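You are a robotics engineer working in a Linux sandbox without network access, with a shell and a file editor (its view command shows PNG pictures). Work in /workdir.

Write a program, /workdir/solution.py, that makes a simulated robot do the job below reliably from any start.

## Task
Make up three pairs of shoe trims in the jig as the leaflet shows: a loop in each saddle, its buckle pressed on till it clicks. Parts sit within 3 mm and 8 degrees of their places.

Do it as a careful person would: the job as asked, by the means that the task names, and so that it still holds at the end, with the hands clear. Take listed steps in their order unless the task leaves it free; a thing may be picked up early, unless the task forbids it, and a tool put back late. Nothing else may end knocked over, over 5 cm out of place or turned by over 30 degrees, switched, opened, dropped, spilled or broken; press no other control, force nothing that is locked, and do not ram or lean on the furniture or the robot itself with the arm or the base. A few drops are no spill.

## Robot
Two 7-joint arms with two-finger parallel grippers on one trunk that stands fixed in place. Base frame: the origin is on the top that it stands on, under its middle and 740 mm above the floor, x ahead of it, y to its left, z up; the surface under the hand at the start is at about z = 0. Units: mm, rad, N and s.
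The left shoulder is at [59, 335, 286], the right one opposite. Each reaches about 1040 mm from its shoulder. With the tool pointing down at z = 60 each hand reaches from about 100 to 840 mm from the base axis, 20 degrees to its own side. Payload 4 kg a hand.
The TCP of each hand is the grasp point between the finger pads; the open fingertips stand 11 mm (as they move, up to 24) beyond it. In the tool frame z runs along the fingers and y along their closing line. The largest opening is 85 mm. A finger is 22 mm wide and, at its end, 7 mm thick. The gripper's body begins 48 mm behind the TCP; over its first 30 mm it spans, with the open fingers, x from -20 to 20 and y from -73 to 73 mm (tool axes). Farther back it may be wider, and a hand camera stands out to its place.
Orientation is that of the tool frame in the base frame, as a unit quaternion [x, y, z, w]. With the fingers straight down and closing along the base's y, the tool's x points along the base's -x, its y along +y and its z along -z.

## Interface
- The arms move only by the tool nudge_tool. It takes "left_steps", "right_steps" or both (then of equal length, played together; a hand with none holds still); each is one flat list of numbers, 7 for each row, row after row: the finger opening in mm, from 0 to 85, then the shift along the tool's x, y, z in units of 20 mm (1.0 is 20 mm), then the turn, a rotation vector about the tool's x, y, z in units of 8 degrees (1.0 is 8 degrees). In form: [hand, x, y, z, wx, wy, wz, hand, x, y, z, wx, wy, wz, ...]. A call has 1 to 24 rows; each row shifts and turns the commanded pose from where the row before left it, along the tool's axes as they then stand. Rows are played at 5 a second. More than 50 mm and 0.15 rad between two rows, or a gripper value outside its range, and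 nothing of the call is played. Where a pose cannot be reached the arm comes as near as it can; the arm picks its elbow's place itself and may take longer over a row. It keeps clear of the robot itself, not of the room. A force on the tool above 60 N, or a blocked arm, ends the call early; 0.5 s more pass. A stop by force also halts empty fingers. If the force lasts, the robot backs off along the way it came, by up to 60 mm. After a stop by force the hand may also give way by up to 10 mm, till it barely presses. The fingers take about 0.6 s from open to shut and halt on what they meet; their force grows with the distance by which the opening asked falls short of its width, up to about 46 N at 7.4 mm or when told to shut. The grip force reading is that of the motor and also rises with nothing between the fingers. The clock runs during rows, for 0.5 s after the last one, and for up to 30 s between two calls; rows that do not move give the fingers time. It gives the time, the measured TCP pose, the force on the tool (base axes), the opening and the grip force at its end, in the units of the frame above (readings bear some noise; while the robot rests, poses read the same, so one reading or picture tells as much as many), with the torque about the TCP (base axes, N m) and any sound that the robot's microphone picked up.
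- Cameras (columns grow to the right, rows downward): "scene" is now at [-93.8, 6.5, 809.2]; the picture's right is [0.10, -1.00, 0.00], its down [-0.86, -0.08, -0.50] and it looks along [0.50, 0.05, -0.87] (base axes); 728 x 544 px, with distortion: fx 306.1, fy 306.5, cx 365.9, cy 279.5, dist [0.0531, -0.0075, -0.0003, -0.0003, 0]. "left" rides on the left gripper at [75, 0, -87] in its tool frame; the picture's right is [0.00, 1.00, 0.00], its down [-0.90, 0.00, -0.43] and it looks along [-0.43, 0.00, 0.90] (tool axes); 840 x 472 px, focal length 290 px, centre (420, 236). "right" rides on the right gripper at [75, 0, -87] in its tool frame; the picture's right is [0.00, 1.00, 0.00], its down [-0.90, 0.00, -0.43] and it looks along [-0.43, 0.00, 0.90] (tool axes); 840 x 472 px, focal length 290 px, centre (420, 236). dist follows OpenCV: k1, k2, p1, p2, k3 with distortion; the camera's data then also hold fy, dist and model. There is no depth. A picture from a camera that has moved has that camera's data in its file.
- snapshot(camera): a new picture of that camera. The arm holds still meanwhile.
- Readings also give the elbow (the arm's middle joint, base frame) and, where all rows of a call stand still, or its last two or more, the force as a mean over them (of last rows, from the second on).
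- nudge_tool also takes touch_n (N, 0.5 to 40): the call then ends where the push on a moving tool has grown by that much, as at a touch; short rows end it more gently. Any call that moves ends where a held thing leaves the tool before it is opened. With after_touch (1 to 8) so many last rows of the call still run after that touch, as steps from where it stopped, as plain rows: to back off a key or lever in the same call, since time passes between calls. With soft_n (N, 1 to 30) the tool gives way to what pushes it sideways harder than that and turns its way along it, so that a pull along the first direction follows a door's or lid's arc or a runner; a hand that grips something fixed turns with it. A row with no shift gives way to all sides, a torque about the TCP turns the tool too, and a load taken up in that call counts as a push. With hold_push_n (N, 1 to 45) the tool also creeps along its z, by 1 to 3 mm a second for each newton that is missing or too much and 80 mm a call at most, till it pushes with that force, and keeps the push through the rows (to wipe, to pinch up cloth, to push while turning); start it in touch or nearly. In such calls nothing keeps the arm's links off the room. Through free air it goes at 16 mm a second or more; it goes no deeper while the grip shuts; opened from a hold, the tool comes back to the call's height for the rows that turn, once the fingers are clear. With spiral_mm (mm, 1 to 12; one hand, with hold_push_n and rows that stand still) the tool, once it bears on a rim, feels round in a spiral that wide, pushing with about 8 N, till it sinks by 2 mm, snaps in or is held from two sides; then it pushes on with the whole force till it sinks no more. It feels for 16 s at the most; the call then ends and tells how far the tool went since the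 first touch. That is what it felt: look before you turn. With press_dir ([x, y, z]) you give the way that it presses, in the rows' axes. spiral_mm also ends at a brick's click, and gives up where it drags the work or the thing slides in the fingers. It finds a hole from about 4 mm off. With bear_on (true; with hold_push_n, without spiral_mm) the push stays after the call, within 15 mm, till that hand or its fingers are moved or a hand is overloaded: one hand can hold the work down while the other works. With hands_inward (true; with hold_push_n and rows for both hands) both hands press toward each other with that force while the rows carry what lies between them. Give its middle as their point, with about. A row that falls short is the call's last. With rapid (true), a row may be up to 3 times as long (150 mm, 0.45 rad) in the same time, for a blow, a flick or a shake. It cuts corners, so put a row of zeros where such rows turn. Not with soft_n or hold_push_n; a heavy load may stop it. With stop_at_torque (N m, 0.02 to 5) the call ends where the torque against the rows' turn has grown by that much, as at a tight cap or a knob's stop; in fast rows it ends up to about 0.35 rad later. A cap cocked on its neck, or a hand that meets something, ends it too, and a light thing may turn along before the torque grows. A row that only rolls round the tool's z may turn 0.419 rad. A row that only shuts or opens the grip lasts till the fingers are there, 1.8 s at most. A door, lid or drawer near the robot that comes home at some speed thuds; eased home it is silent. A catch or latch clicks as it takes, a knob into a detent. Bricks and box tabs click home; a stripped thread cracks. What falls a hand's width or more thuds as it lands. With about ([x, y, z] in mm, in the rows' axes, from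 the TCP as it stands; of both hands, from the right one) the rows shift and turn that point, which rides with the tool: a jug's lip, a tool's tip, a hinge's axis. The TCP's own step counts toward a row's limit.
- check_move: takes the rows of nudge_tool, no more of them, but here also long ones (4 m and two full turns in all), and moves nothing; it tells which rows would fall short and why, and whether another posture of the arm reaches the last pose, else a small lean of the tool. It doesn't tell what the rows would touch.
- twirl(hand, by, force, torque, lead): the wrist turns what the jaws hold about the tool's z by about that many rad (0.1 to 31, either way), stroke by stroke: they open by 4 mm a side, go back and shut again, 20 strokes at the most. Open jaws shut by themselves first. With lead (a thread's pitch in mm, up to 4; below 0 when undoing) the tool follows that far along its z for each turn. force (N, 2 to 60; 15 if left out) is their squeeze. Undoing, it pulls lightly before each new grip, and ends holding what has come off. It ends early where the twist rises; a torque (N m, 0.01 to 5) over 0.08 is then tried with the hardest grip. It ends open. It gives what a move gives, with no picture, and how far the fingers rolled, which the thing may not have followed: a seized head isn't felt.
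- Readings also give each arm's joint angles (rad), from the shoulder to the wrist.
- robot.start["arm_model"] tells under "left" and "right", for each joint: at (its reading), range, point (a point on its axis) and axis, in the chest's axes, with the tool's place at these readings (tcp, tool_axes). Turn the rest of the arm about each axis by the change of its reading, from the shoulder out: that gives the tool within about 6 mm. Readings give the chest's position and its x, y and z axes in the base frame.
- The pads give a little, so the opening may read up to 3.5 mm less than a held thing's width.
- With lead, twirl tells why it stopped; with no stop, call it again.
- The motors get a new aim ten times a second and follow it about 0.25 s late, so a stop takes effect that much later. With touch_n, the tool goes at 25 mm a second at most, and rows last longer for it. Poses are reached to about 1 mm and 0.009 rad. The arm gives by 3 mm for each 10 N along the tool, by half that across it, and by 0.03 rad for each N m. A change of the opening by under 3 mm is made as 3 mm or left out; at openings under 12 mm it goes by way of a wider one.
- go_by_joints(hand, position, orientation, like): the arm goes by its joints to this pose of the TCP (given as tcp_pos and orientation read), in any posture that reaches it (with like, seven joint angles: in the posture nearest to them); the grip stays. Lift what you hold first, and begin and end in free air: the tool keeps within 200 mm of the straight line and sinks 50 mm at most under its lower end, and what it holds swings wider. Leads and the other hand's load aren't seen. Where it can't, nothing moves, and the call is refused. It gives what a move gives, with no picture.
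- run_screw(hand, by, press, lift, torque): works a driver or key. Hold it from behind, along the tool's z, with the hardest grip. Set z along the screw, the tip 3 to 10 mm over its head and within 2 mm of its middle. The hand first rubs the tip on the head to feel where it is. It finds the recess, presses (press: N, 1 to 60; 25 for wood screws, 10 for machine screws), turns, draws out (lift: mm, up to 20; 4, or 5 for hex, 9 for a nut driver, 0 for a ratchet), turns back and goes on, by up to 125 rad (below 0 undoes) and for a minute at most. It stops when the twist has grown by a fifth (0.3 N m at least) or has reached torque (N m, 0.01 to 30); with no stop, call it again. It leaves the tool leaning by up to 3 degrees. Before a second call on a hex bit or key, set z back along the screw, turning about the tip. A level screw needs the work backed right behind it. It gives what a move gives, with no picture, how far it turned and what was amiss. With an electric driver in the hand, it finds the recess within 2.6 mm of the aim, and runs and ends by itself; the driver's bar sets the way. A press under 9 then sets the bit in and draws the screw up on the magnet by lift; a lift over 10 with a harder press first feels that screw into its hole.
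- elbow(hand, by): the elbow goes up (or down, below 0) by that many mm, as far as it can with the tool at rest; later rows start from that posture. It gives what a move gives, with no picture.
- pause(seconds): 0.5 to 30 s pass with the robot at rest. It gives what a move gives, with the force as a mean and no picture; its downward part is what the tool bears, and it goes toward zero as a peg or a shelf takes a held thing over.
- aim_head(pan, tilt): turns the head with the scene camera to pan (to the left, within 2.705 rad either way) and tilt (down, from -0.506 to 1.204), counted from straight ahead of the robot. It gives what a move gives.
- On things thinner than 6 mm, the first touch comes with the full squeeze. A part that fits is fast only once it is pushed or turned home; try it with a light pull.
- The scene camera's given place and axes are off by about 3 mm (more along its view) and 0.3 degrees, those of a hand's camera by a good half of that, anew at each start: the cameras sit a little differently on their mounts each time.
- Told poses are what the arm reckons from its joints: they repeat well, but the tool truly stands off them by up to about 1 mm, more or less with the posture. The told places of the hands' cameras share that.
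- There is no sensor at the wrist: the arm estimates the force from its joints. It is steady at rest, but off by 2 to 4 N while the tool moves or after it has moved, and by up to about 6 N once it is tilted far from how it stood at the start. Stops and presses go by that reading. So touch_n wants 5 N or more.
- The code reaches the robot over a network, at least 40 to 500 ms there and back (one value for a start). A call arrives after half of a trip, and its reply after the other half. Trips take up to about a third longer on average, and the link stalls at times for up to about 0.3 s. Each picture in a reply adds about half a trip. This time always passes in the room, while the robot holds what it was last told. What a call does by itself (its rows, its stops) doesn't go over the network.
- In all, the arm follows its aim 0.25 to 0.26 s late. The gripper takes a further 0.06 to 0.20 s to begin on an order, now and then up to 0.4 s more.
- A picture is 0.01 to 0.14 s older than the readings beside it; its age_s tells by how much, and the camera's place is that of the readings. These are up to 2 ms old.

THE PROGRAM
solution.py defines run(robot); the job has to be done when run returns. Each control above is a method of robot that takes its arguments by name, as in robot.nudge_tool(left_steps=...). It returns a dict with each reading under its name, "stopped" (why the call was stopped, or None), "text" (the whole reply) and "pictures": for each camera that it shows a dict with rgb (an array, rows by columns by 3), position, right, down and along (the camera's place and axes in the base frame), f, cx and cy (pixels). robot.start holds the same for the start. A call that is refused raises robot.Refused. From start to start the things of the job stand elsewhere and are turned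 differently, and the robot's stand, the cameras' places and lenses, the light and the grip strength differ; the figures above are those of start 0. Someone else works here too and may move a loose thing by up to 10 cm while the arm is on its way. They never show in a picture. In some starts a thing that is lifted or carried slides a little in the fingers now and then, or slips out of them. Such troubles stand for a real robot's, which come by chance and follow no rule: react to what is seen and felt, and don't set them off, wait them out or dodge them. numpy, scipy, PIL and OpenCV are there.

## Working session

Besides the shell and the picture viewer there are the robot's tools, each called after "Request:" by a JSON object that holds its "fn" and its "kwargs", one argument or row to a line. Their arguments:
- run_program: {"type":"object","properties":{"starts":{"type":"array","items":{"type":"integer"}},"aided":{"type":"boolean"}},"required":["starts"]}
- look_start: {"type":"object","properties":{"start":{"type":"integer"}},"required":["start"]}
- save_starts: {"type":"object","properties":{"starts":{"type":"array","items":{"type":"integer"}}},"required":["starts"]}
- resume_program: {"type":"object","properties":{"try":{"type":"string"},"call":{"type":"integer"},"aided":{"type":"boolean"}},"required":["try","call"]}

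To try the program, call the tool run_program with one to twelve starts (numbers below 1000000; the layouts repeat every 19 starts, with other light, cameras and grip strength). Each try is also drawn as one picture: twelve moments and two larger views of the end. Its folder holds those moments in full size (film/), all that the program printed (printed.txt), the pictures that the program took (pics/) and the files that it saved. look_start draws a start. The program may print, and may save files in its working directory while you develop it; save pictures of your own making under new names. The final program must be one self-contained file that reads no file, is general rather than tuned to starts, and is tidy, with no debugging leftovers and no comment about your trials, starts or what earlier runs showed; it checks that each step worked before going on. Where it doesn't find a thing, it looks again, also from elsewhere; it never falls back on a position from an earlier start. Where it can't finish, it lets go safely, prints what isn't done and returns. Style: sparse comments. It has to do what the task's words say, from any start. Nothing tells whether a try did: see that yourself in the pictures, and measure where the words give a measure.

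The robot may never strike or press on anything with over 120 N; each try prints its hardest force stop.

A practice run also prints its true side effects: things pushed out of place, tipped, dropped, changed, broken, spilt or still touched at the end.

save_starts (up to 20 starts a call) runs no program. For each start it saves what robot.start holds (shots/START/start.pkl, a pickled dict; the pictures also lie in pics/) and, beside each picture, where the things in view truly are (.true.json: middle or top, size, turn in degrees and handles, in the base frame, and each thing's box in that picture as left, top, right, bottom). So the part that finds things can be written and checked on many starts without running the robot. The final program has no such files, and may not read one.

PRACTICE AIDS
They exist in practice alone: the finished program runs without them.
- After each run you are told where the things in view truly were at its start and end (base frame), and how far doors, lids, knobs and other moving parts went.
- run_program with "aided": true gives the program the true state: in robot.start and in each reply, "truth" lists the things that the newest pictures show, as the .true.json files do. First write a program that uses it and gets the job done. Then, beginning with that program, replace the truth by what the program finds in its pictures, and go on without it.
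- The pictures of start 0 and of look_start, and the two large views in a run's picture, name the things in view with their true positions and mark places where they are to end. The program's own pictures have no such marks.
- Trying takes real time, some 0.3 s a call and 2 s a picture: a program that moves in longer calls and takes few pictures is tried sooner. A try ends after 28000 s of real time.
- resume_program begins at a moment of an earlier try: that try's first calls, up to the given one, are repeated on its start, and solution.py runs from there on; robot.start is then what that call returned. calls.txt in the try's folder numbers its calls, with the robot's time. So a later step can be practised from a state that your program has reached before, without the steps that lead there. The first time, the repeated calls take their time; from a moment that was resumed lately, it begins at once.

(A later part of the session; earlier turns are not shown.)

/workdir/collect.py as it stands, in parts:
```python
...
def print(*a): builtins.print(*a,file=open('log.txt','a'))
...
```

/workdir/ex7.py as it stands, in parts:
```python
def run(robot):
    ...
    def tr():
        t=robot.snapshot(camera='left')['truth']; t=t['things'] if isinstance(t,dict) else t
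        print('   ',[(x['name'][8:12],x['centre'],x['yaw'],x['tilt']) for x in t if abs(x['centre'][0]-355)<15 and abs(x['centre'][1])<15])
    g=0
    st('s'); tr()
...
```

Request:
{"fn": "resume_program", "kwargs": {
  "try": "017_start0",
  "call": 281,
  "aided": true
}}

```text
start 0: the program ran to its end; ended at 521 s after 26 calls; force stops 2, the hardest at 60 N; side effects: none; picture: runs/018_start0/film.png
truly, at the start (base frame, mm): slotted loop middle [364.0, 112.0, 21.0], turned -100.0 degrees; slotted loop middle [374.0, 234.0, 15.0], turned -141.0 degrees; slotted loop middle [222.0, -106.0, 12.0], turned 19.0 degrees; slotted loop middle [368.0, 330.0, 6.0], turned 0.0 degrees; slotted loop middle [274.0, 214.0, 24.0], turned 145.0 degrees; slotted loop middle [265.0, 328.0, 6.0], turned -172.0 degrees; pronged buckle middle [203.0, -307.0, 23.0], turned -12.0 degrees; pronged buckle middle [313.0, -204.0, 23.0], turned -11.0 degrees; pronged buckle middle [224.0, -189.0, 23.0], turned -10.0 degrees; pronged buckle middle [302.0, -263.0, 23.0], turned -9.0 degrees; pronged buckle middle [214.0, -248.0, 23.0], turned -8.0 degrees; pronged buckle middle [292.0, -322.0, 23.0], turned -7.0 degrees; leaflet middle [562.0, -81.0, 133.0], turned -100.0 degrees; buckle rest middle [258.0, -255.0, 9.0], turned -100.0 degrees; loop rest middle [285.0, 194.0, 9.0], turned -81.0 degrees; gauge peg middle [355.0, 416.0, 45.0], turned -90.0 degrees
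truly, at the end (base frame, mm): slotted loop middle [355.0, 64.0, 32.0], turned 0.0 degrees; slotted loop middle [267.0, 64.0, 32.0], turned -180.0 degrees; slotted loop middle [355.0, 0.0, 32.0], turned 0.0 degrees; slotted loop middle [267.0, 0.0, 32.0], turned 0.0 degrees; slotted loop middle [355.0, -64.0, 32.0], turned -180.0 degrees; slotted loop middle [267.0, -64.0, 32.0], turned -180.0 degrees; pronged buckle middle [203.0, -307.0, 23.0], turned -12.0 degrees; pronged buckle middle [355.0, 64.0, 38.0], turned 0.0 degrees; pronged buckle middle [224.0, -188.0, 23.0], turned -10.0 degrees; pronged buckle middle [302.0, -263.0, 23.0], turned -9.0 degrees; pronged buckle middle [214.0, -248.0, 23.0], turned -8.0 degrees; pronged buckle middle [292.0, -322.0, 23.0], turned -7.0 degrees; loop rest middle [285.0, 194.0, 9.0], turned -81.0 degrees; leaflet middle [562.0, -81.0, 133.0], turned -100.0 degrees; leather swatch middle [279.0, -650.0, 19.0], turned -90.0 degrees; leather swatch middle [357.0, -650.0, 19.0], turned -90.0 degrees
hold8 [354.8, 63.8, 60.6] F [-1.7, 1.9, 7.1] w 28.9  
    [('loop', [355.0, 63.0, 32.0], 0.0, 0), ('buck', [355.0, 64.0, 39.0], 0.0, 0)]
hold1 [354.8, 63.7, 61.1] F [-2.1, 1.3, 1.5] w 28.9  
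open [354.7, 63.7, 61.0] F [-1.9, 1.6, 0.2] w 38.5  
    [('loop', [355.0, 64.0, 32.0], 0.0, 0), ('buck', [355.0, 64.0, 39.0], 0.0, 0)]
up [354.6, 63.5, 73.3] F [-0.8, -0.7, 1.2] w 38.5  
shut [354.5, 63.4, 73.1] F [-0.7, -0.9, 1.4] w 16.4  
    [('loop', [355.0, 64.0, 32.0], 0.0, 0), ('buck', [355.0, 64.0, 39.0], 0.0, 0)]
touch [354.6, 63.8, 66.8] F [-1.0, -0.6, 2.5] w 16.4  ): the force on the tool changed by as much as 
    [('loop', [355.0, 64.0, 32.0], 0.0, 0), ('buck', [355.0, 64.0, 39.0], 0.0, 0)]
hold10 [355.1, 63.3, 66.4] F [-1.4, 0.0, 10.4] w 16.9  
hold16 [355.4, 63.0, 66.1] F [-2.6, 0.8, 17.1] w 16.9  
hold22 [355.6, 62.7, 65.9] F [-2.1, 0.8, 19.8] w 16.9  
hold30 [356.6, 61.3, 66.1] F [0.7, -0.8, 1.8] w 16.4 snap : the force on the tool passed its limit at 60 
    [('loop', [355.0, 64.0, 32.0], 0.0, 0), ('buck', [355.0, 64.0, 38.0], 0.0, 0)]
up [356.5, 61.9, 83.6] F [-0.7, -1.1, 1.8] w 16.4  
    [('loop', [355.0, 64.0, 32.0], 0.0, 0), ('buck', [355.0, 64.0, 38.0], 0.0, 0)]
touch [356.6, 61.4, 65.7] F [-0.9, -2.5, 2.3] w 16.4  ): the force on the tool changed by as much as 
step [356.8, 60.8, 66.1] F [0.1, -3.1, 5.1] w 16.4  
step [357.1, 60.9, 65.7] F [-0.5, -2.7, 8.6] w 16.9  
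step [356.8, 60.5, 65.0] F [1.1, -3.7, 5.4] w 17.7  
step [357.4, 60.2, 65.0] F [-1.2, -0.2, 21.4] w 14.3  
step [358.1, 59.5, 65.0] F [-0.1, -0.1, 19.3] w 14.3  
step [358.3, 59.4, 65.8] F [0.9, -2.2, 1.0] w 13.5  : the force on the tool passed its limit at 60 
up [358.5, 60.5, 101.0] F [-0.8, -0.1, -0.7] w 16.9  
    [('loop', [355.0, 64.0, 32.0], 0.0, 0), ('buck', [355.0, 64.0, 38.0], 0.0, 0)]
```

```bash
cd /workdir && grep -B1 -h 'snap' runs/017_start4/all.txt runs/017_start0/all.txt | sed 's/  */ /g' | cut -c1-110; cat > solution.py <<'E'
import numpy as np
from scipy.spatial.transform import Rotation as Rot
def run(robot):
    S={'r':robot.start}
    def raw(rows,**kw):
        S['r']=r=robot.nudge_tool(left_steps=[float(x) for q in rows for x in q],**kw); return r
    def fmt(r): return 'z%.1f F%.0f w%.1f%s%s'%(r['left_tcp_pos'][2],r['left_ft_force'][2],r['left_grip_width'],' SNAP' if r.get('heard') else '',' STOP60' if 'limit' in (r['stopped'] or '') else '')
    def go(p,yaw):
        R=Rot.from_euler('z',yaw,degrees=True)*Rot.from_quat([0,1,0,0])
        S['r']=robot.go_by_joints(hand='left',position=p,orientation=R.as_quat().tolist(),like=S['r']['left_joint angles'])
    for name,g,dy,yaw in [('two20',20,0,0),('two8',8,0,0),('one30',30,18.5,0),('one50',50,28.5,0),('one80',80,43.5,0),('x10',10,0,90),('x22',22,0,90)]:
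        tip=np.interp(g,[0,15,29,40,55,70,85],[23.8,24.1,23.5,22.3,19.9,16.2,10.8])
        raw([[g,0,0,0,0,0,0]]*2)
        go([355,64+dy,42+tip+10],yaw)
        out=[fmt(raw([[g,0,0,.1,0,0,0]]*8,touch_n=6))]
        for f in (10,18,26,34,42):
            r=raw([[g,0,0,0,0,0,0]]*5,hold_push_n=f); out.append(fmt(r))
            if r['stopped']: break
        print(name,' | '.join(out),r['left_tcp_pos'])
        raw([[g,0,0,-.9,0,0,0]]*2)
E
```

```text
235 nudge r [355.5, 164.8, 61.2] F [-1.9, -7.7, 19.9] w 28.8 61.6 20.0 {'hold_push_n': 19} 
236 nudge r [355.5, 164.2, 60.3] F [-3.0, -9.7, 25.3] w 28.8 62.9 20.0 {'hold_push_n': 26} snap 
--
259 nudge r [354.2, 99.7, 60.7] F [-2.5, -7.9, 20.2] w 28.8 51.6 20.0 {'hold_push_n': 19} 
260 nudge r [353.7, 100.3, 50.7] F [-1.7, -6.9, 21.8] w 28.8 54.0 20.0 {'hold_push_n': 26} snap 
--
1225 nudge l [268.1, 100.1, 60.7] F [-0.1, 4.0, 27.1] w 28.8 62.4 20.0 {'hold_push_n': 26} 
1226 nudge l [267.9, 99.8, 59.6] F [-3.0, 2.2, 32.0] w 28.8 62.8 20.0 {'hold_push_n': 33} snap 
--
284 nudge l [355.0, 63.6, 60.2] F [-5.3, 5.2, 26.5] w 28.9 44.7 20.0 {'hold_push_n': 26} 
285 nudge l [355.2, 63.5, 59.3] F [-6.1, 5.5, 33.3] w 28.9 45.5 20.0 {'hold_push_n': 33} snap 
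--
779 nudge l [357.0, -65.0, 60.6] F [-1.2, 5.5, 25.6] w 28.9 45.9 20.0 {'hold_push_n': 26} 
780 nudge l [357.3, -64.4, 60.2] F [-3.2, 9.2, 33.4] w 28.9 45.5 20.0 {'hold_push_n': 33} snap 
--
1464 nudge l [267.3, -64.4, 59.5] F [-2.2, 7.8, 38.7] w 28.9 39.9 20.0 {'hold_push_n': 39} 
1465 nudge l [267.7, -64.7, 48.4] F [-0.8, 2.5, 22.9] w 28.3 38.9 20.0 {'hold_push_n': 45} snap 
```

Request:
{"fn": "resume_program", "kwargs": {
  "try": "017_start0",
  "call": 288
}}

```text
start 0: the program ran to its end; ended at 593 s after 55 calls; force stops 3, the hardest at 60 N; side effects: none; picture: runs/019_start0/film.png
truly, at the start (base frame, mm): slotted loop middle [364.0, 112.0, 21.0], turned -100.0 degrees; slotted loop middle [374.0, 234.0, 15.0], turned -141.0 degrees; slotted loop middle [222.0, -106.0, 12.0], turned 19.0 degrees; slotted loop middle [368.0, 330.0, 6.0], turned 0.0 degrees; slotted loop middle [274.0, 214.0, 24.0], turned 145.0 degrees; slotted loop middle [265.0, 328.0, 6.0], turned -172.0 degrees; pronged buckle middle [203.0, -307.0, 23.0], turned -12.0 degrees; pronged buckle middle [313.0, -204.0, 23.0], turned -11.0 degrees; pronged buckle middle [224.0, -189.0, 23.0], turned -10.0 degrees; pronged buckle middle [302.0, -263.0, 23.0], turned -9.0 degrees; pronged buckle middle [214.0, -248.0, 23.0], turned -8.0 degrees; pronged buckle middle [292.0, -322.0, 23.0], turned -7.0 degrees; leaflet middle [562.0, -81.0, 133.0], turned -100.0 degrees; buckle rest middle [258.0, -255.0, 9.0], turned -100.0 degrees; loop rest middle [285.0, 194.0, 9.0], turned -81.0 degrees; gauge peg middle [355.0, 416.0, 45.0], turned -90.0 degrees
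truly, at the end (base frame, mm): slotted loop middle [354.0, 48.0, 40.0], turned -1.0 degrees; slotted loop middle [267.0, 64.0, 32.0], turned -180.0 degrees; slotted loop middle [355.0, 0.0, 32.0], turned 0.0 degrees; slotted loop middle [267.0, 0.0, 32.0], turned 0.0 degrees; slotted loop middle [355.0, -64.0, 32.0], turned -180.0 degrees; slotted loop middle [267.0, -64.0, 32.0], turned -180.0 degrees; pronged buckle middle [203.0, -307.0, 23.0], turned -12.0 degrees; pronged buckle middle [354.0, 43.0, 37.0], turned -1.0 degrees; pronged buckle middle [224.0, -188.0, 23.0], turned -10.0 degrees; pronged buckle middle [302.0, -263.0, 23.0], turned -9.0 degrees; pronged buckle middle [214.0, -248.0, 23.0], turned -8.0 degrees; pronged buckle middle [292.0, -322.0, 23.0], turned -7.0 degrees; loop rest middle [285.0, 194.0, 9.0], turned -81.0 degrees; leaflet middle [562.0, -81.0, 133.0], turned -100.0 degrees; leather swatch middle [279.0, -650.0, 19.0], turned -90.0 degrees; leather swatch middle [357.0, -650.0, 19.0], turned -90.0 degrees
two20 z65.0 F2 w20.0 | z64.8 F10 w20.0 | z64.7 F17 w20.3 | z64.4 F5 w19.2 STOP60 [357.8, 61.9, 64.4]
two8 z66.2 F1 w8.1 | z65.8 F7 w9.1 | z66.1 F-0 w2.3 STOP60 [356.4, 62.9, 66.1]
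one30 z65.6 F1 w29.9 | z64.7 F7 w30.4 | z64.2 F1 w30.4 STOP60 [356.9, 78.2, 64.2]
one50 z62.8 F-1 w49.9 | z59.4 F8 w51.5 | z50.2 F8 w52.8 | z26.9 F4 w54.9 | z21.5 F35 w57.2 | z21.3 F42 w57.7 [355.6, 91.1, 21.3]
one80 z54.9 F0 w80.1 | z51.7 F5 w81.9 | z43.3 F10 w82.7 | z39.9 F32 w81.9 | z39.6 F33 w81.9 | z38.0 F42 w81.1 [359.4, 96.7, 38.0]
x10 z59.9 F1 w9.6 | z57.5 F11 w9.6 | z57.0 F17 w9.9 | z55.6 F24 w11.2 | z53.2 F33 w14.0 | z52.1 F42 w16.1 [367.0, 64.0, 52.1]
x22 z59.4 F-2 w22.1 | z57.2 F9 w22.4 | z57.1 F19 w22.9 | z57.1 F26 w22.4 | z57.1 F33 w22.4 | z57.1 F43 w22.4 [355.3, 63.6, 57.1]
```

```bash
cd /workdir && python - <<'E'
s=open('solution.py').read()
s=s.replace("[('two20',20,0,0),('two8',8,0,0),('one30',30,18.5,0),('one50',50,28.5,0),('one80',80,43.5,0),('x10',10,0,90),('x22',22,0,90)]","[('x6',6,0,90),('x12',12,0,90),('x16',16,0,90),('x22',22,0,90),('x30',30,0,90),('x38',38,0,90),('d45',14,0,45),('y14',14,0,0)]")
s+='''        t=robot.snapshot(camera='left')['truth']
        print('   ',[(x['name'][8:12],x['centre'],x['yaw'],x['tilt']) for x in t if abs(x['centre'][0]-355)<25 and abs(x['centre'][1]-64)<25])
'''
open('solution.py','w').write(s)
E
```

```text
(no output)
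```

Request:
{"fn": "resume_program", "kwargs": {
  "try": "017_start0",
  "call": 288,
  "aided": true
}}

```text
start 0: the program ran to its end; ended at 604 s after 70 calls; force stops 4, the hardest at 60 N; side effects: none; picture: runs/020_start0/film.png
truly, at the start (base frame, mm): slotted loop middle [364.0, 112.0, 21.0], turned -100.0 degrees; slotted loop middle [374.0, 234.0, 15.0], turned -141.0 degrees; slotted loop middle [222.0, -106.0, 12.0], turned 19.0 degrees; slotted loop middle [368.0, 330.0, 6.0], turned 0.0 degrees; slotted loop middle [274.0, 214.0, 24.0], turned 145.0 degrees; slotted loop middle [265.0, 328.0, 6.0], turned -172.0 degrees; pronged buckle middle [203.0, -307.0, 23.0], turned -12.0 degrees; pronged buckle middle [313.0, -204.0, 23.0], turned -11.0 degrees; pronged buckle middle [224.0, -189.0, 23.0], turned -10.0 degrees; pronged buckle middle [302.0, -263.0, 23.0], turned -9.0 degrees; pronged buckle middle [214.0, -248.0, 23.0], turned -8.0 degrees; pronged buckle middle [292.0, -322.0, 23.0], turned -7.0 degrees; leaflet middle [562.0, -81.0, 133.0], turned -100.0 degrees; buckle rest middle [258.0, -255.0, 9.0], turned -100.0 degrees; loop rest middle [285.0, 194.0, 9.0], turned -81.0 degrees; gauge peg middle [355.0, 416.0, 45.0], turned -90.0 degrees
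truly, at the end (base frame, mm): slotted loop middle [355.0, 64.0, 32.0], turned 0.0 degrees; slotted loop middle [267.0, 64.0, 32.0], turned -180.0 degrees; slotted loop middle [355.0, 0.0, 32.0], turned 0.0 degrees; slotted loop middle [267.0, 0.0, 32.0], turned 0.0 degrees; slotted loop middle [355.0, -64.0, 32.0], turned -180.0 degrees; slotted loop middle [267.0, -64.0, 32.0], turned -180.0 degrees; pronged buckle middle [203.0, -307.0, 23.0], turned -12.0 degrees; pronged buckle middle [355.0, 64.0, 38.0], turned 0.0 degrees; pronged buckle middle [224.0, -188.0, 23.0], turned -10.0 degrees; pronged buckle middle [302.0, -263.0, 23.0], turned -9.0 degrees; pronged buckle middle [214.0, -248.0, 23.0], turned -8.0 degrees; pronged buckle middle [292.0, -322.0, 23.0], turned -7.0 degrees; loop rest middle [285.0, 194.0, 9.0], turned -81.0 degrees; leaflet middle [562.0, -81.0, 133.0], turned -100.0 degrees; leather swatch middle [279.0, -650.0, 19.0], turned -90.0 degrees; leather swatch middle [357.0, -650.0, 19.0], turned -90.0 degrees
x6 z66.5 F3 w6.0 | z66.4 F14 w6.0 | z66.5 F19 w6.0 | z66.5 F28 w6.5 | z66.7 F1 w6.0 STOP60 [358.3, 57.7, 66.7]
    [('loop', [355.0, 64.0, 32.0], 0.0, 0), ('buck', [355.0, 64.0, 38.0], 0.0, 0)]
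x12 z66.6 F1 w12.0 | z66.5 F10 w12.0 | z66.5 F17 w12.5 | z66.3 F27 w12.7 | z66.4 F32 w12.7 | z66.3 F43 w12.7 [355.8, 62.6, 66.3]
    [('loop', [355.0, 64.0, 32.0], 0.0, 0), ('buck', [355.0, 64.0, 38.0], 0.0, 0)]
x16 z66.3 F0 w16.1 | z66.0 F9 w16.4 | z65.8 F17 w16.4 | z65.7 F27 w16.9 | z66.5 F-1 w13.5 STOP60 [357.2, 62.4, 66.5]
    [('loop', [355.0, 64.0, 32.0], 0.0, 0), ('buck', [355.0, 64.0, 38.0], 0.0, 0)]
x22 z64.2 F0 w21.6 | z63.9 F9 w22.1 | z63.6 F18 w22.1 | z63.5 F26 w22.4 | z63.6 F34 w23.1 | z63.4 F44 w23.7 [356.9, 62.2, 63.4]
    [('loop', [355.0, 64.0, 32.0], 0.0, 0), ('buck', [355.0, 64.0, 38.0], 0.0, 0)]
x30 z62.7 F2 w30.4 | z62.4 F9 w30.4 | z62.7 F17 w28.1 | z62.7 F26 w28.1 | z62.6 F34 w28.9 | z62.4 F41 w29.6 [356.2, 62.5, 62.4]
    [('loop', [355.0, 64.0, 32.0], 0.0, 0), ('buck', [355.0, 64.0, 38.0], 0.0, 0)]
x38 z60.9 F1 w38.5 | z60.5 F9 w38.7 | z60.2 F18 w39.3 | z61.5 F-2 w38.0 [355.3, 62.0, 61.5]
    [('loop', [355.0, 64.0, 32.0], 0.0, 0), ('buck', [355.0, 64.0, 38.0], 0.0, 0)]
d45 z66.6 F-0 w14.0 | z66.5 F10 w14.0 | z66.4 F1 w11.2 STOP60 [359.6, 61.3, 66.4]
    [('loop', [355.0, 64.0, 32.0], 0.0, 0), ('buck', [355.0, 64.0, 38.0], 0.0, 0)]
y14 z65.5 F1 w14.3 | z65.6 F10 w14.3 | z65.6 F3 w15.1 STOP60 [356.7, 61.2, 65.6]
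    [('loop', [355.0, 64.0, 32.0], 0.0, 0), ('buck', [355.0, 64.0, 38.0], 0.0, 0)]
```

```bash
cd /workdir && cat > solution.py <<'E'
import numpy as np
from scipy.spatial.transform import Rotation as Rot
def run(robot):
    S={'r':robot.start}; q=robot.start['left_orientation']
    def raw(rows,**kw):
        S['r']=r=robot.nudge_tool(left_steps=[float(x) for q in rows for x in q],**kw); return r
    def fmt(r): return '%s F%.0f t%.0f%s %s'%(r['left_tcp_pos'],r['left_ft_force'][2],r['time'],' SNAP' if r.get('heard') else '',(r['stopped'] or '')[:0])
    def tr():
        t=robot.snapshot(camera='left')['truth']
        return [(x['name'][8:9],x['centre'],x['yaw'],x['tilt']) for x in t if abs(x['centre'][0]-355)<25 and abs(x['centre'][1]-64)<25]
    for k,(dx,dy) in enumerate([(0,0),(2.8,0),(0,2.8),(-2.8,0),(-2,-2),(3.8,0),(0,1.2)]):
        S['r']=robot.go_by_joints(hand='left',position=[354.5+dx,63.9+dy,75],orientation=q,like=S['r']['left_joint angles'])
        a=fmt(raw([[0,0,0,.1,0,0,0]]*9,touch_n=6))
        r=raw([[0,0,0,0,0,0,0]]*3,hold_push_n=10,spiral_mm=4)
        print((dx,dy),a,'|',fmt(r),'|',(r['stopped'] or r['text'].split('\n')[0])[:230],tr())
        raw([[0,0,0,-.9,0,0,0]])
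    print(r['text'])
E
```

```text
(no output)
```

Request:
{"fn": "resume_program", "kwargs": {
  "try": "017_start0",
  "call": 279,
  "aided": true
}}

```text
start 0: the program ran to its end; ended at 606 s after 35 calls; force stops 0; side effects: tj loop beige0 is still touched; tj buckle black1 is still touched; picture: runs/021_start0/film.png
truly, at the start (base frame, mm): slotted loop middle [364.0, 112.0, 21.0], turned -100.0 degrees; slotted loop middle [374.0, 234.0, 15.0], turned -141.0 degrees; slotted loop middle [222.0, -106.0, 12.0], turned 19.0 degrees; slotted loop middle [368.0, 330.0, 6.0], turned 0.0 degrees; slotted loop middle [274.0, 214.0, 24.0], turned 145.0 degrees; slotted loop middle [265.0, 328.0, 6.0], turned -172.0 degrees; pronged buckle middle [203.0, -307.0, 23.0], turned -12.0 degrees; pronged buckle middle [313.0, -204.0, 23.0], turned -11.0 degrees; pronged buckle middle [224.0, -189.0, 23.0], turned -10.0 degrees; pronged buckle middle [302.0, -263.0, 23.0], turned -9.0 degrees; pronged buckle middle [214.0, -248.0, 23.0], turned -8.0 degrees; pronged buckle middle [292.0, -322.0, 23.0], turned -7.0 degrees; leaflet middle [562.0, -81.0, 133.0], turned -100.0 degrees; buckle rest middle [258.0, -255.0, 9.0], turned -100.0 degrees; loop rest middle [285.0, 194.0, 9.0], turned -81.0 degrees; gauge peg middle [355.0, 416.0, 45.0], turned -90.0 degrees
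truly, at the end (base frame, mm): slotted loop middle [354.0, 63.0, 50.0], turned 0.0 degrees; slotted loop middle [267.0, 64.0, 32.0], turned -180.0 degrees; slotted loop middle [355.0, 0.0, 32.0], turned 0.0 degrees; slotted loop middle [267.0, 0.0, 32.0], turned 0.0 degrees; slotted loop middle [355.0, -64.0, 32.0], turned -180.0 degrees; slotted loop middle [267.0, -64.0, 32.0], turned -180.0 degrees; pronged buckle middle [203.0, -307.0, 23.0], turned -12.0 degrees; pronged buckle middle [355.0, 63.0, 57.0], turned -1.0 degrees; pronged buckle middle [224.0, -188.0, 23.0], turned -10.0 degrees; pronged buckle middle [302.0, -263.0, 23.0], turned -9.0 degrees; pronged buckle middle [214.0, -248.0, 23.0], turned -8.0 degrees; pronged buckle middle [292.0, -322.0, 23.0], turned -7.0 degrees; loop rest middle [285.0, 194.0, 9.0], turned -81.0 degrees; leaflet middle [562.0, -81.0, 133.0], turned -100.0 degrees; leather swatch middle [279.0, -650.0, 19.0], turned -90.0 degrees; leather swatch middle [357.0, -650.0, 19.0], turned -90.0 degrees
 0), ('b', [355.0, 63.0, 39.0], -1.0, 0)]
(2.8, 0) [357.7, 63.7, 63.2] F1 t514  | [353.7, 64.5, 60.6] F7 t531  | time: 530.9 [('l', [354.0, 65.0, 32.0], 0.0, 0), ('b', [354.0, 65.0, 39.0], -1.0, 1)]
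(0, 2.8) [355.2, 66.3, 63.1] F-2 t535  | [354.8, 64.9, 58.7] F4 t552  | time: 552.4 [('l', [355.0, 64.0, 32.0], 1.0, 1), ('b', [355.0, 64.0, 39.0], 1.0, 1)]
(-2.8, 0) [352.2, 63.8, 64.1] F-0 t557  | [354.8, 63.8, 58.1] F0 t567  | stopped in row 3 (left hand): it sank and bears again, or is held from two sides; the commanded pose is now the measured one [('l', [355.0, 64.0, 32.0], 1.0, 0), ('b', [356.0, 64.0, 39.0], 1.0, 0)]
(-2, -2) [353.0, 63.2, 62.8] F2 t571  | [355.2, 64.3, 58.0] F1 t578  | stopped in row 3 (left hand): it sank and bears again, or is held from two sides; the commanded pose is now the measured one [('l', [355.0, 64.0, 32.0], 0.0, 0), ('b', [356.0, 64.0, 39.0], 0.0, 1)]
(3.8, 0) [357.6, 63.6, 62.9] F-0 t582  | [355.1, 63.7, 57.7] F0 t592  | stopped in row 3 (left hand): it sank and bears again, or is held from two sides; the commanded pose is now the measured one [('l', [355.0, 64.0, 32.0], -1.0, 1), ('b', [355.0, 64.0, 39.0], -1.0, 1)]
(0, 1.2) [355.3, 64.0, 57.7] F2 t596  | [354.6, 63.2, 57.5] F2 t605  | stopped in row 3 (left hand): it sank and bears again, or is held from two sides; the commanded pose is now the measured one [('l', [355.0, 64.0, 32.0], 0.0, 1), ('b', [355.0, 64.0, 39.0], -1.0, 1)]
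time: 604.6
left_tcp_pos: [354.6, 63.2, 57.5]
left_orientation: [0.005, 1.0, 0.016, 0.001]
left_ft_force: [0.4, 0.9, 1.5]
left_mean force: [-0.6, -1.03, 8.88]
left_torque: [-0.1, -0.07, 0.04]
left_grip_width: 28.9
left_grasp_force: 46.0
left_joint angles: [0.517, 0.632, -0.333, 1.974, 0.382, 0.62, 2.042]
left_elbow: [278.1, 213.1, 626.9]
right_tcp_pos: [299.9, -590.1, 300.0]
right_orientation: [0.867, -0.498, 0.0, 0.0]
right_ft_force: [-0.3, -2.1, 0.6]
right_mean force: [-0.31, -1.99, 0.66]
right_torque: [0.43, 0.01, 0.0]
right_grip_width: 41.6
right_grasp_force: 0.1
right_joint angles: [-0.798, 0.127, 0.035, 1.745, -0.005, 1.269, -0.208]
right_elbow: [93.8, -372.0, 703.0]
left joints allow a turn about the tool's z of: [1.745, -6.283]
the left tool went since the first touch: [-0.6, -1.0, -0.1]
chest position: [-0.1, 0.2, 285.9]
chest axes: [[1.0, 0.0, 0.0], [0.0, 1.0, 0.0], [0.0, 0.0, 1.0]]
head pan, tilt: [0.098, 1.049]
stopped in row 3 (left hand): it sank and bears again, or is held from two sides; the commanded pose is now the measured one
```

```bash
cd /workdir; cat mk.sh; wc -l src/*.py devtail.py; cat src/p1_geom.py src/p2_view.py src/p3_shapes.py
```

```text
cd /workdir; if [ "$1" = final ]; then cat src/p[1-9]*.py > solution.py; else cat src/p[1-9]*.py devtail.py > solution.py; fi; python -c "import ast;ast.parse(open('solution.py').read())"; wc -l solution.py
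   72 src/p1_geom.py
   93 src/p2_view.py
  132 src/p3_shapes.py
  228 src/p4_match.py
  138 src/p5_room.py
  136 src/p6_arm.py
  169 src/p7_plan.py
  334 src/p8_job.py
   66 devtail.py
 1368 total
"""Make up three pairs of shoe trims: a loop into each saddle of the jig, then a buckle onto each loop.

Lengths are in mm, poses are 4 x 4 matrices in the base frame, and most helpers work on stacks of them.
"""
import copy
import itertools

import cv2
import numpy as np
from scipy.interpolate import CubicSpline
from scipy.optimize import least_squares
from scipy.spatial.transform import Rotation

X, Y, Z = np.eye(3)
DEG = np.pi / 180


# ---------------------------------------------------------------- poses

def pose(shift=(0, 0, 0), turn=(0, 0, 0)):
    """The pose with this translation and rotation vector."""
    shift, turn = np.broadcast_arrays(np.asarray(shift, float), np.asarray(turn, float))
    T = np.zeros(shift.shape[:-1] + (4, 4))
    T[..., :3, :3] = Rotation.from_rotvec(turn.reshape(-1, 3).copy()).as_matrix().reshape(T[..., :3, :3].shape)
    T[..., :3, 3], T[..., 3, 3] = shift, 1
    return T


def spin(axis, angle):
    return pose(turn=np.asarray(angle)[..., None] * axis)


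def frame(x, y, z, origin):
    T = np.zeros(np.shape(x)[:-1] + (4, 4))
    T[..., :3, :], T[..., 3, 3] = np.stack(np.broadcast_arrays(x, y, z, origin), -1), 1
    return T


def inv(T):
    return np.linalg.inv(T)


def moved(T, points):
    return points @ np.swapaxes(T[..., :3, :3], -1, -2) + T[..., None, :3, 3]


def turned(T, vectors):
    return vectors @ np.swapaxes(T[..., :3, :3], -1, -2)


def rotvec(T):
    return Rotation.from_matrix(T[:3, :3]).as_rotvec()


def norm(v):
    return np.linalg.norm(v, axis=-1)


def unit(v):
    return v / np.maximum(norm(v), 1e-9)[..., None]


def dot(a, b):
    return (a * b).sum(-1)


def grid(*axes):
    return np.array(list(itertools.product(*axes)), float)


def wrap(angle):
    return (angle + np.pi) % (2 * np.pi) - np.pi


# ---------------------------------------------------------------- pictures

AREA = (-120, 680, -820, 820)
CAMERA = frame(Y, unit(np.array([-.9027, 0, -.4303])), unit(np.array([-.4303, 0, .9027])), np.array([75, 0, -87.4]))


def fingertip(opening):
    """How far the fingertips stand beyond the TCP."""
    return np.interp(opening, [0, 15, 29, 40, 55, 70, 85], [23.8, 24.1, 23.5, 22.3, 19.9, 16.2, 10.8])


def cells(area, step):
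    return np.stack(np.meshgrid(np.arange(area[0], area[1], step), np.arange(area[2], area[3], step), indexing='ij'), -1)


def within(value, low, high, soft):
    return np.clip(np.minimum(value - low, high - value) / soft + .5, 0, 1)


# Each colour is a range of redness, yellowness and lightness, as logarithms and relative to the table.
COLOURS = {
    'red': lambda r, y, l: within(r, .42, 9, .2) * within(y, -9, .2, .15),
    'tan': lambda r, y, l: within(r - .35 * y, .02, .1, .03) * within(y, .11, .36, .06) * within(l, -.8, 9, .2),
    'black': lambda r, y, l: within(r, -.1, .12, .08) * within(y - .6 * r, -.3, -.03, .07) * within(l, -9, -.45, .4),
    'gold': lambda r, y, l: within(y - 1.3 * r, .16, 9, .12) * within(r, -.03, .45, .05),
    'silver': lambda r, y, l: within(r, -.12, .1, .06) * within(y - .3 * r, -.25, -.025, .04) * within(l, -.35, 9, .25),
    'table': lambda r, y, l: within(r, -.06, .06, .03) * within(y, -.05, .07, .03) * within(l, -.6, .45, .2),
}


class Lens:
    """What is learnt about one camera: how it sits on its mount, and the colour it gives the table."""

    def __init__(self):
        self.offset, self.table = np.eye(4), None

    def learn_table(self, views):
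        tops = [view.from_above(view.rgb, (80, 460, -550, 550), 5, 0) for view in views]
        colours = np.concatenate([top[known] for top, known in tops]).astype(float)
        colours = colours[colours.max(1) < 1.55 * colours.min(1)]
        self.table = np.median(colours, 0)
        for _ in range(4):
            self.table = colours[(abs(np.log((colours + 1) / self.table)) < .2).all(1)].mean(0)


class View:
    def __init__(self, picture, lens, opening=None):
        self.rgb, self.lens, self.opening = picture['rgb'], lens, opening
        self.told = frame(*(np.array(picture[k], float) for k in ('right', 'down', 'along', 'position')))
        self.focal = np.array([picture['f'], picture.get('fy', picture['f'])])
        self.centre = np.array([picture['cx'], picture['cy']]) - .5
        self.radial = picture.get('dist', (0, 0))[:2]
        self.image = cv2.GaussianBlur(self.rgb.astype('f4'), (0, 0), .6)
        self.likenesses = {}

    def likeness(self, colour):
        if colour not in self.likenesses:
            r, g, b = np.moveaxis(np.log((self.image + 3) / self.lens.table.astype('f4')), -1, 0)
            self.likenesses[colour] = COLOURS[colour](r - g, g - b, g)
        return self.likenesses[colour]

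    @property
    def camera(self):
        return self.told @ self.lens.offset

    def pixels(self, points):
        p = moved(inv(self.camera), points)
        a = p[..., :2] / np.maximum(p[..., 2:], 1)
        r2 = np.minimum(dot(a, a), 4)[..., None]
        return self.centre + self.focal * a * (1 + self.radial[0] * r2 + self.radial[1] * r2 ** 2)

    def shows(self, uv):
        """Which pixels lie in the picture and clear of the fingers."""
        ok = ((uv > 4) & (uv < np.array(self.rgb.shape[1::-1]) - 5)).all(-1)
        if self.opening is None:
            return ok
        tip = moved(inv(CAMERA), np.array([[11, 0, fingertip(self.opening)]]))[0]
        a = (uv - self.centre) / self.focal
        between = (abs(a[..., 0]) < (self.opening / 2 + 1) / 135) & (a[..., 1] < .5)
        return ok & ((a[..., 1] < tip[1] / tip[2] - .015) | between)

    def sample(self, image, uv):
        flat = uv.reshape(-1, uv.shape[-2], 2).astype('f4')
        out = cv2.remap(image, flat, None, cv2.INTER_LINEAR, borderMode=cv2.BORDER_REPLICATE)
        return out.reshape(uv.shape[:-1] + image.shape[2:])

    def from_above(self, image, area, step, z):
        """The image as it would look from straight above if all lay at height z, and where that is known."""
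        xy = cells(area, step)
        uv = self.pixels(np.dstack([xy, np.full(xy.shape[:2], z)]))
        return self.sample(image, uv), self.shows(uv)


# ---------------------------------------------------------------- shapes

def mirrored(items):
    """Pairs of points together with their mirror images in x and in y."""
    return np.concatenate([np.array(items, float) * [sx, sy, 1] for sx in (1, -1) for sy in (1, -1)])


def rectangle(x0, x1, y0, y1, z):
    corners = np.array([[x0, y0, z], [x1, y0, z], [x1, y1, z], [x0, y1, z]], float)
    return np.stack([corners, np.roll(corners, -1, 0)], 1)


def dotted(lines, spacing):
    """Points along straight lines, and the direction at each."""
    points, tangents = [], []
    for a, b in lines:
        n = max(1, round(norm(b - a) / spacing))
        points.append(a + (b - a) * (np.arange(n)[:, None] + .5) / n)
        tangents.append(np.tile(unit(b - a), (n, 1)))
    return np.concatenate(points), np.concatenate(tangents)


class Fixture:
    """A thing made of boxes that stands on the table and is recognised by its upper edges.

    Edges above a given height run anticlockwise round something bright.
    """

    def __init__(self, boxes, lines, levels, bright_above=np.inf):
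        self.boxes, self.levels = np.sort(boxes, 1), levels
        self.points, self.tangents = dotted(lines, 6)
        self.bright = self.points[:, 2] > bright_above
        self.sides, self.firmness = np.ones((1, len(self.points)), bool), 1e9

    def hides(self, eye, points):
        ray = (points - eye)[..., None, :] + 1e-9
        a, b = (self.boxes[:, 0] + .3 - eye) / ray, (self.boxes[:, 1] - .3 - eye) / ray
        enter, leave = np.minimum(a, b).max(-1), np.maximum(a, b).min(-1)
        return ((enter < leave) & (enter < .995)).any(-1)

    def outline(self, eye):
        return self.points, self.tangents, ~self.hides(eye, self.points)


SADDLES = grid((44, -44), (64, 0, -64), (0,))
SADDLE_BOXES = mirrored([[(35.2, -1, 0), (37.4, 19.1, 33)], [(25.4, 17, 0), (37.4, 19.1, 33)], [(25.4, -1, 0), (37.4, 19.1, 26)],
                         [(-1, -1, 0), (26, 9.9, 26)], [(11, -1, 0), (22, 8.8, 30.2)]])
SADDLE_RIMS = np.concatenate([rectangle(x - 1.1, x + 1.1, -17, 17, 33)[1::2] for x in (36.3, -36.3)]
                             + [rectangle(x - 4.6, x + 4.6, y - 1.05, y + 1.05, 33)[::2] for x, y in grid((30, -30), (18.05, -18.05))])
JIG = Fixture(np.concatenate([[[(-106, -100, 0), (93, 100, 12)]]] + [SADDLE_BOXES + s for s in SADDLES]),
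              np.concatenate([rectangle(-105.9, 93.1, -99.7, 99.7, 11.3), rectangle(-102.6, -86.5, -60, 60, 12.5)]
                             + [SADDLE_RIMS + s for s in SADDLES]), levels=(12, 33), bright_above=12)
REST = Fixture(np.array([[(-95, -80, 0), (95, 80, 6)]] + [[(-88, y - 9, 0), (88, y + 9, 18)] for y in (-60, 0, 60)], float),
               np.concatenate([rectangle(-95, 95, -79.7, 79.7, 5.5)] + [rectangle(-88, 88, y - 8.8, y + 8.8, 17.8) for y in (-60, 0, 60)]),
               levels=(6, 18))


class Part:
    """A small part, recognised by the outline of its rims. Its length lies along x and its face looks along z.

    Each rim point has a tangent, an outward direction, and a cross-section: half width, half height and rounding.
    """

    def __init__(self, name, rims, face, skin, firmness, seat, sure):
        self.name, self.face, self.skin, self.firmness, self.seat, self.sure = name, face, skin, firmness, seat, sure
        self.points, tangents, outward, self.sections = (np.concatenate([np.broadcast_to(rim[k], rim[0].shape) for rim in rims])
                                                         for k in range(4))
        self.tangents = unit(tangents)
        self.outward = unit(outward - dot(outward, self.tangents)[:, None] * self.tangents)
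        self.upward = np.cross(self.tangents, self.outward)
        outer = (dot(self.outward, self.points) > 9) & (norm(self.points) > 11.6)
        self.sides = (np.array([X, -X, Y, -Y]) @ self.outward.T > .7) & outer
        self.box, self.bright = grid(*zip(skin.min(0), skin.max(0))), np.zeros(len(self.points), bool)

    def squeezed(self, axis, width):
        """The part as it looks when it is pinched to this width along that axis."""
        part, scale = copy.copy(self), np.ones(3)
        scale[axis] = min(1, width / np.ptp(self.skin[:, axis]))
        part.points, part.face = self.points * scale, self.face * scale
        return part

    def outline(self, eye):
        """The outline as seen from there, with tangents that all run the same way round."""
        normal = unit(np.cross(self.tangents, eye - self.points))
        side = np.sign(dot(normal, self.outward))[..., None]
        facing = np.sign(dot(eye - self.points, self.upward))[..., None]
        wide, high, rounding = self.sections.T[..., None]
        points = self.points + wide * self.outward + high * facing * self.upward + rounding * side * normal
        return points, -self.tangents * side, np.ones(points.shape[:-1], bool)


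def loop_arch(x, y=0, lower=0):
    x, y = np.broadcast_arrays(x, y)
    return np.stack([x, y, 6 - 6.2 * (x / 30) ** 2 - .4 * (x / 30) ** 4 - lower], -1)


def loop_shape():
    x = np.linspace(-29, 29, 17)
    sides = [(loop_arch(x, s * 14.52, 1.35), loop_arch(x + .1) - loop_arch(x), s * Y, (0, 1.3, 0)) for s in (1, -1)]
    ends = [(grid((s * 30.3,), np.linspace(-12, 12, 8), (-3.4,)), Y, s * X, (0, 0, 2.5)) for s in (1, -1)]
    face = loop_arch(*grid(np.linspace(-26, 26, 7), (-10, -4, 4, 10)).T, 1.3)
    top = loop_arch(*grid(np.linspace(-32.8, 32.8, 95), np.linspace(-14.5, 14.5, 43)).T)
    under = np.where(abs(top[:, :1]) > 27, top * [1, 1, 0] - 6 * Z, top - 2.7 * Z)
    return Part('loop', sides + ends, face, np.concatenate([top, under]), firmness=300, seat=32, sure=.65)


def buckle_shape():
    knots = np.array([(25.1, 0), (24.45, 4.5), (21, 8.6), (15, 11.2), (9, 11.95), (4, 11.17), (0, 11)])
    knots = np.concatenate([knots, knots[-2::-1] * [-1, 1]])
    curve = CubicSpline(np.arange(25), np.concatenate([knots, knots[-2::-1] * [1, -1]]), bc_type='periodic')

    def arch(xy):
        return np.column_stack([xy, 1.5 - 4.65 * (xy[:, 0] / 25) ** 2])

    u = np.arange(.3, 24, .6)
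    centre, tangents = arch(curve(u)), unit(arch(curve(u + .01)) - arch(curve(u - .01)))
    outward, inner = np.cross(tangents, Z), abs(centre[:, 0]) > 11
    rims = [(centre, tangents, outward, (.35, 0, 2.05)), (centre[inner], tangents[inner], -outward[inner], (.35, 0, 2.05))]
    for s in (1, -1):
        rims += [(grid((s * 10.5,), (-4, -1.5, 1.5, 4), (2.6,)), Y, s * X, 0), (grid((-9, -6, 6, 9), (s * 5.55,), (3.1,)), X, s * Y, 0),
                 (grid((s * 3.6,), (-7.3, 7.3), (2.9,)), Y, s * X, 0)]
    plate = arch(np.concatenate([curve(np.arange(0, 24, .1)) * [1.1, 1.21] * k for k in np.linspace(0, 1, 40)]))
    skin = np.concatenate([plate + 2.3 * Z, np.maximum(plate - 1.5 * Z, [-99, -99, -4.65])])
    return Part('buckle', rims, centre + Z, skin, firmness=10, seat=38, sure=.45)


LOOP, BUCKLE = loop_shape(), buckle_shape()

# The leaflet's colours for the jig's three columns, from left to right as seen from its label.
WANTED = {LOOP: ('tan', 'black', 'red'), BUCKLE: ('black', 'silver', 'gold')}
```

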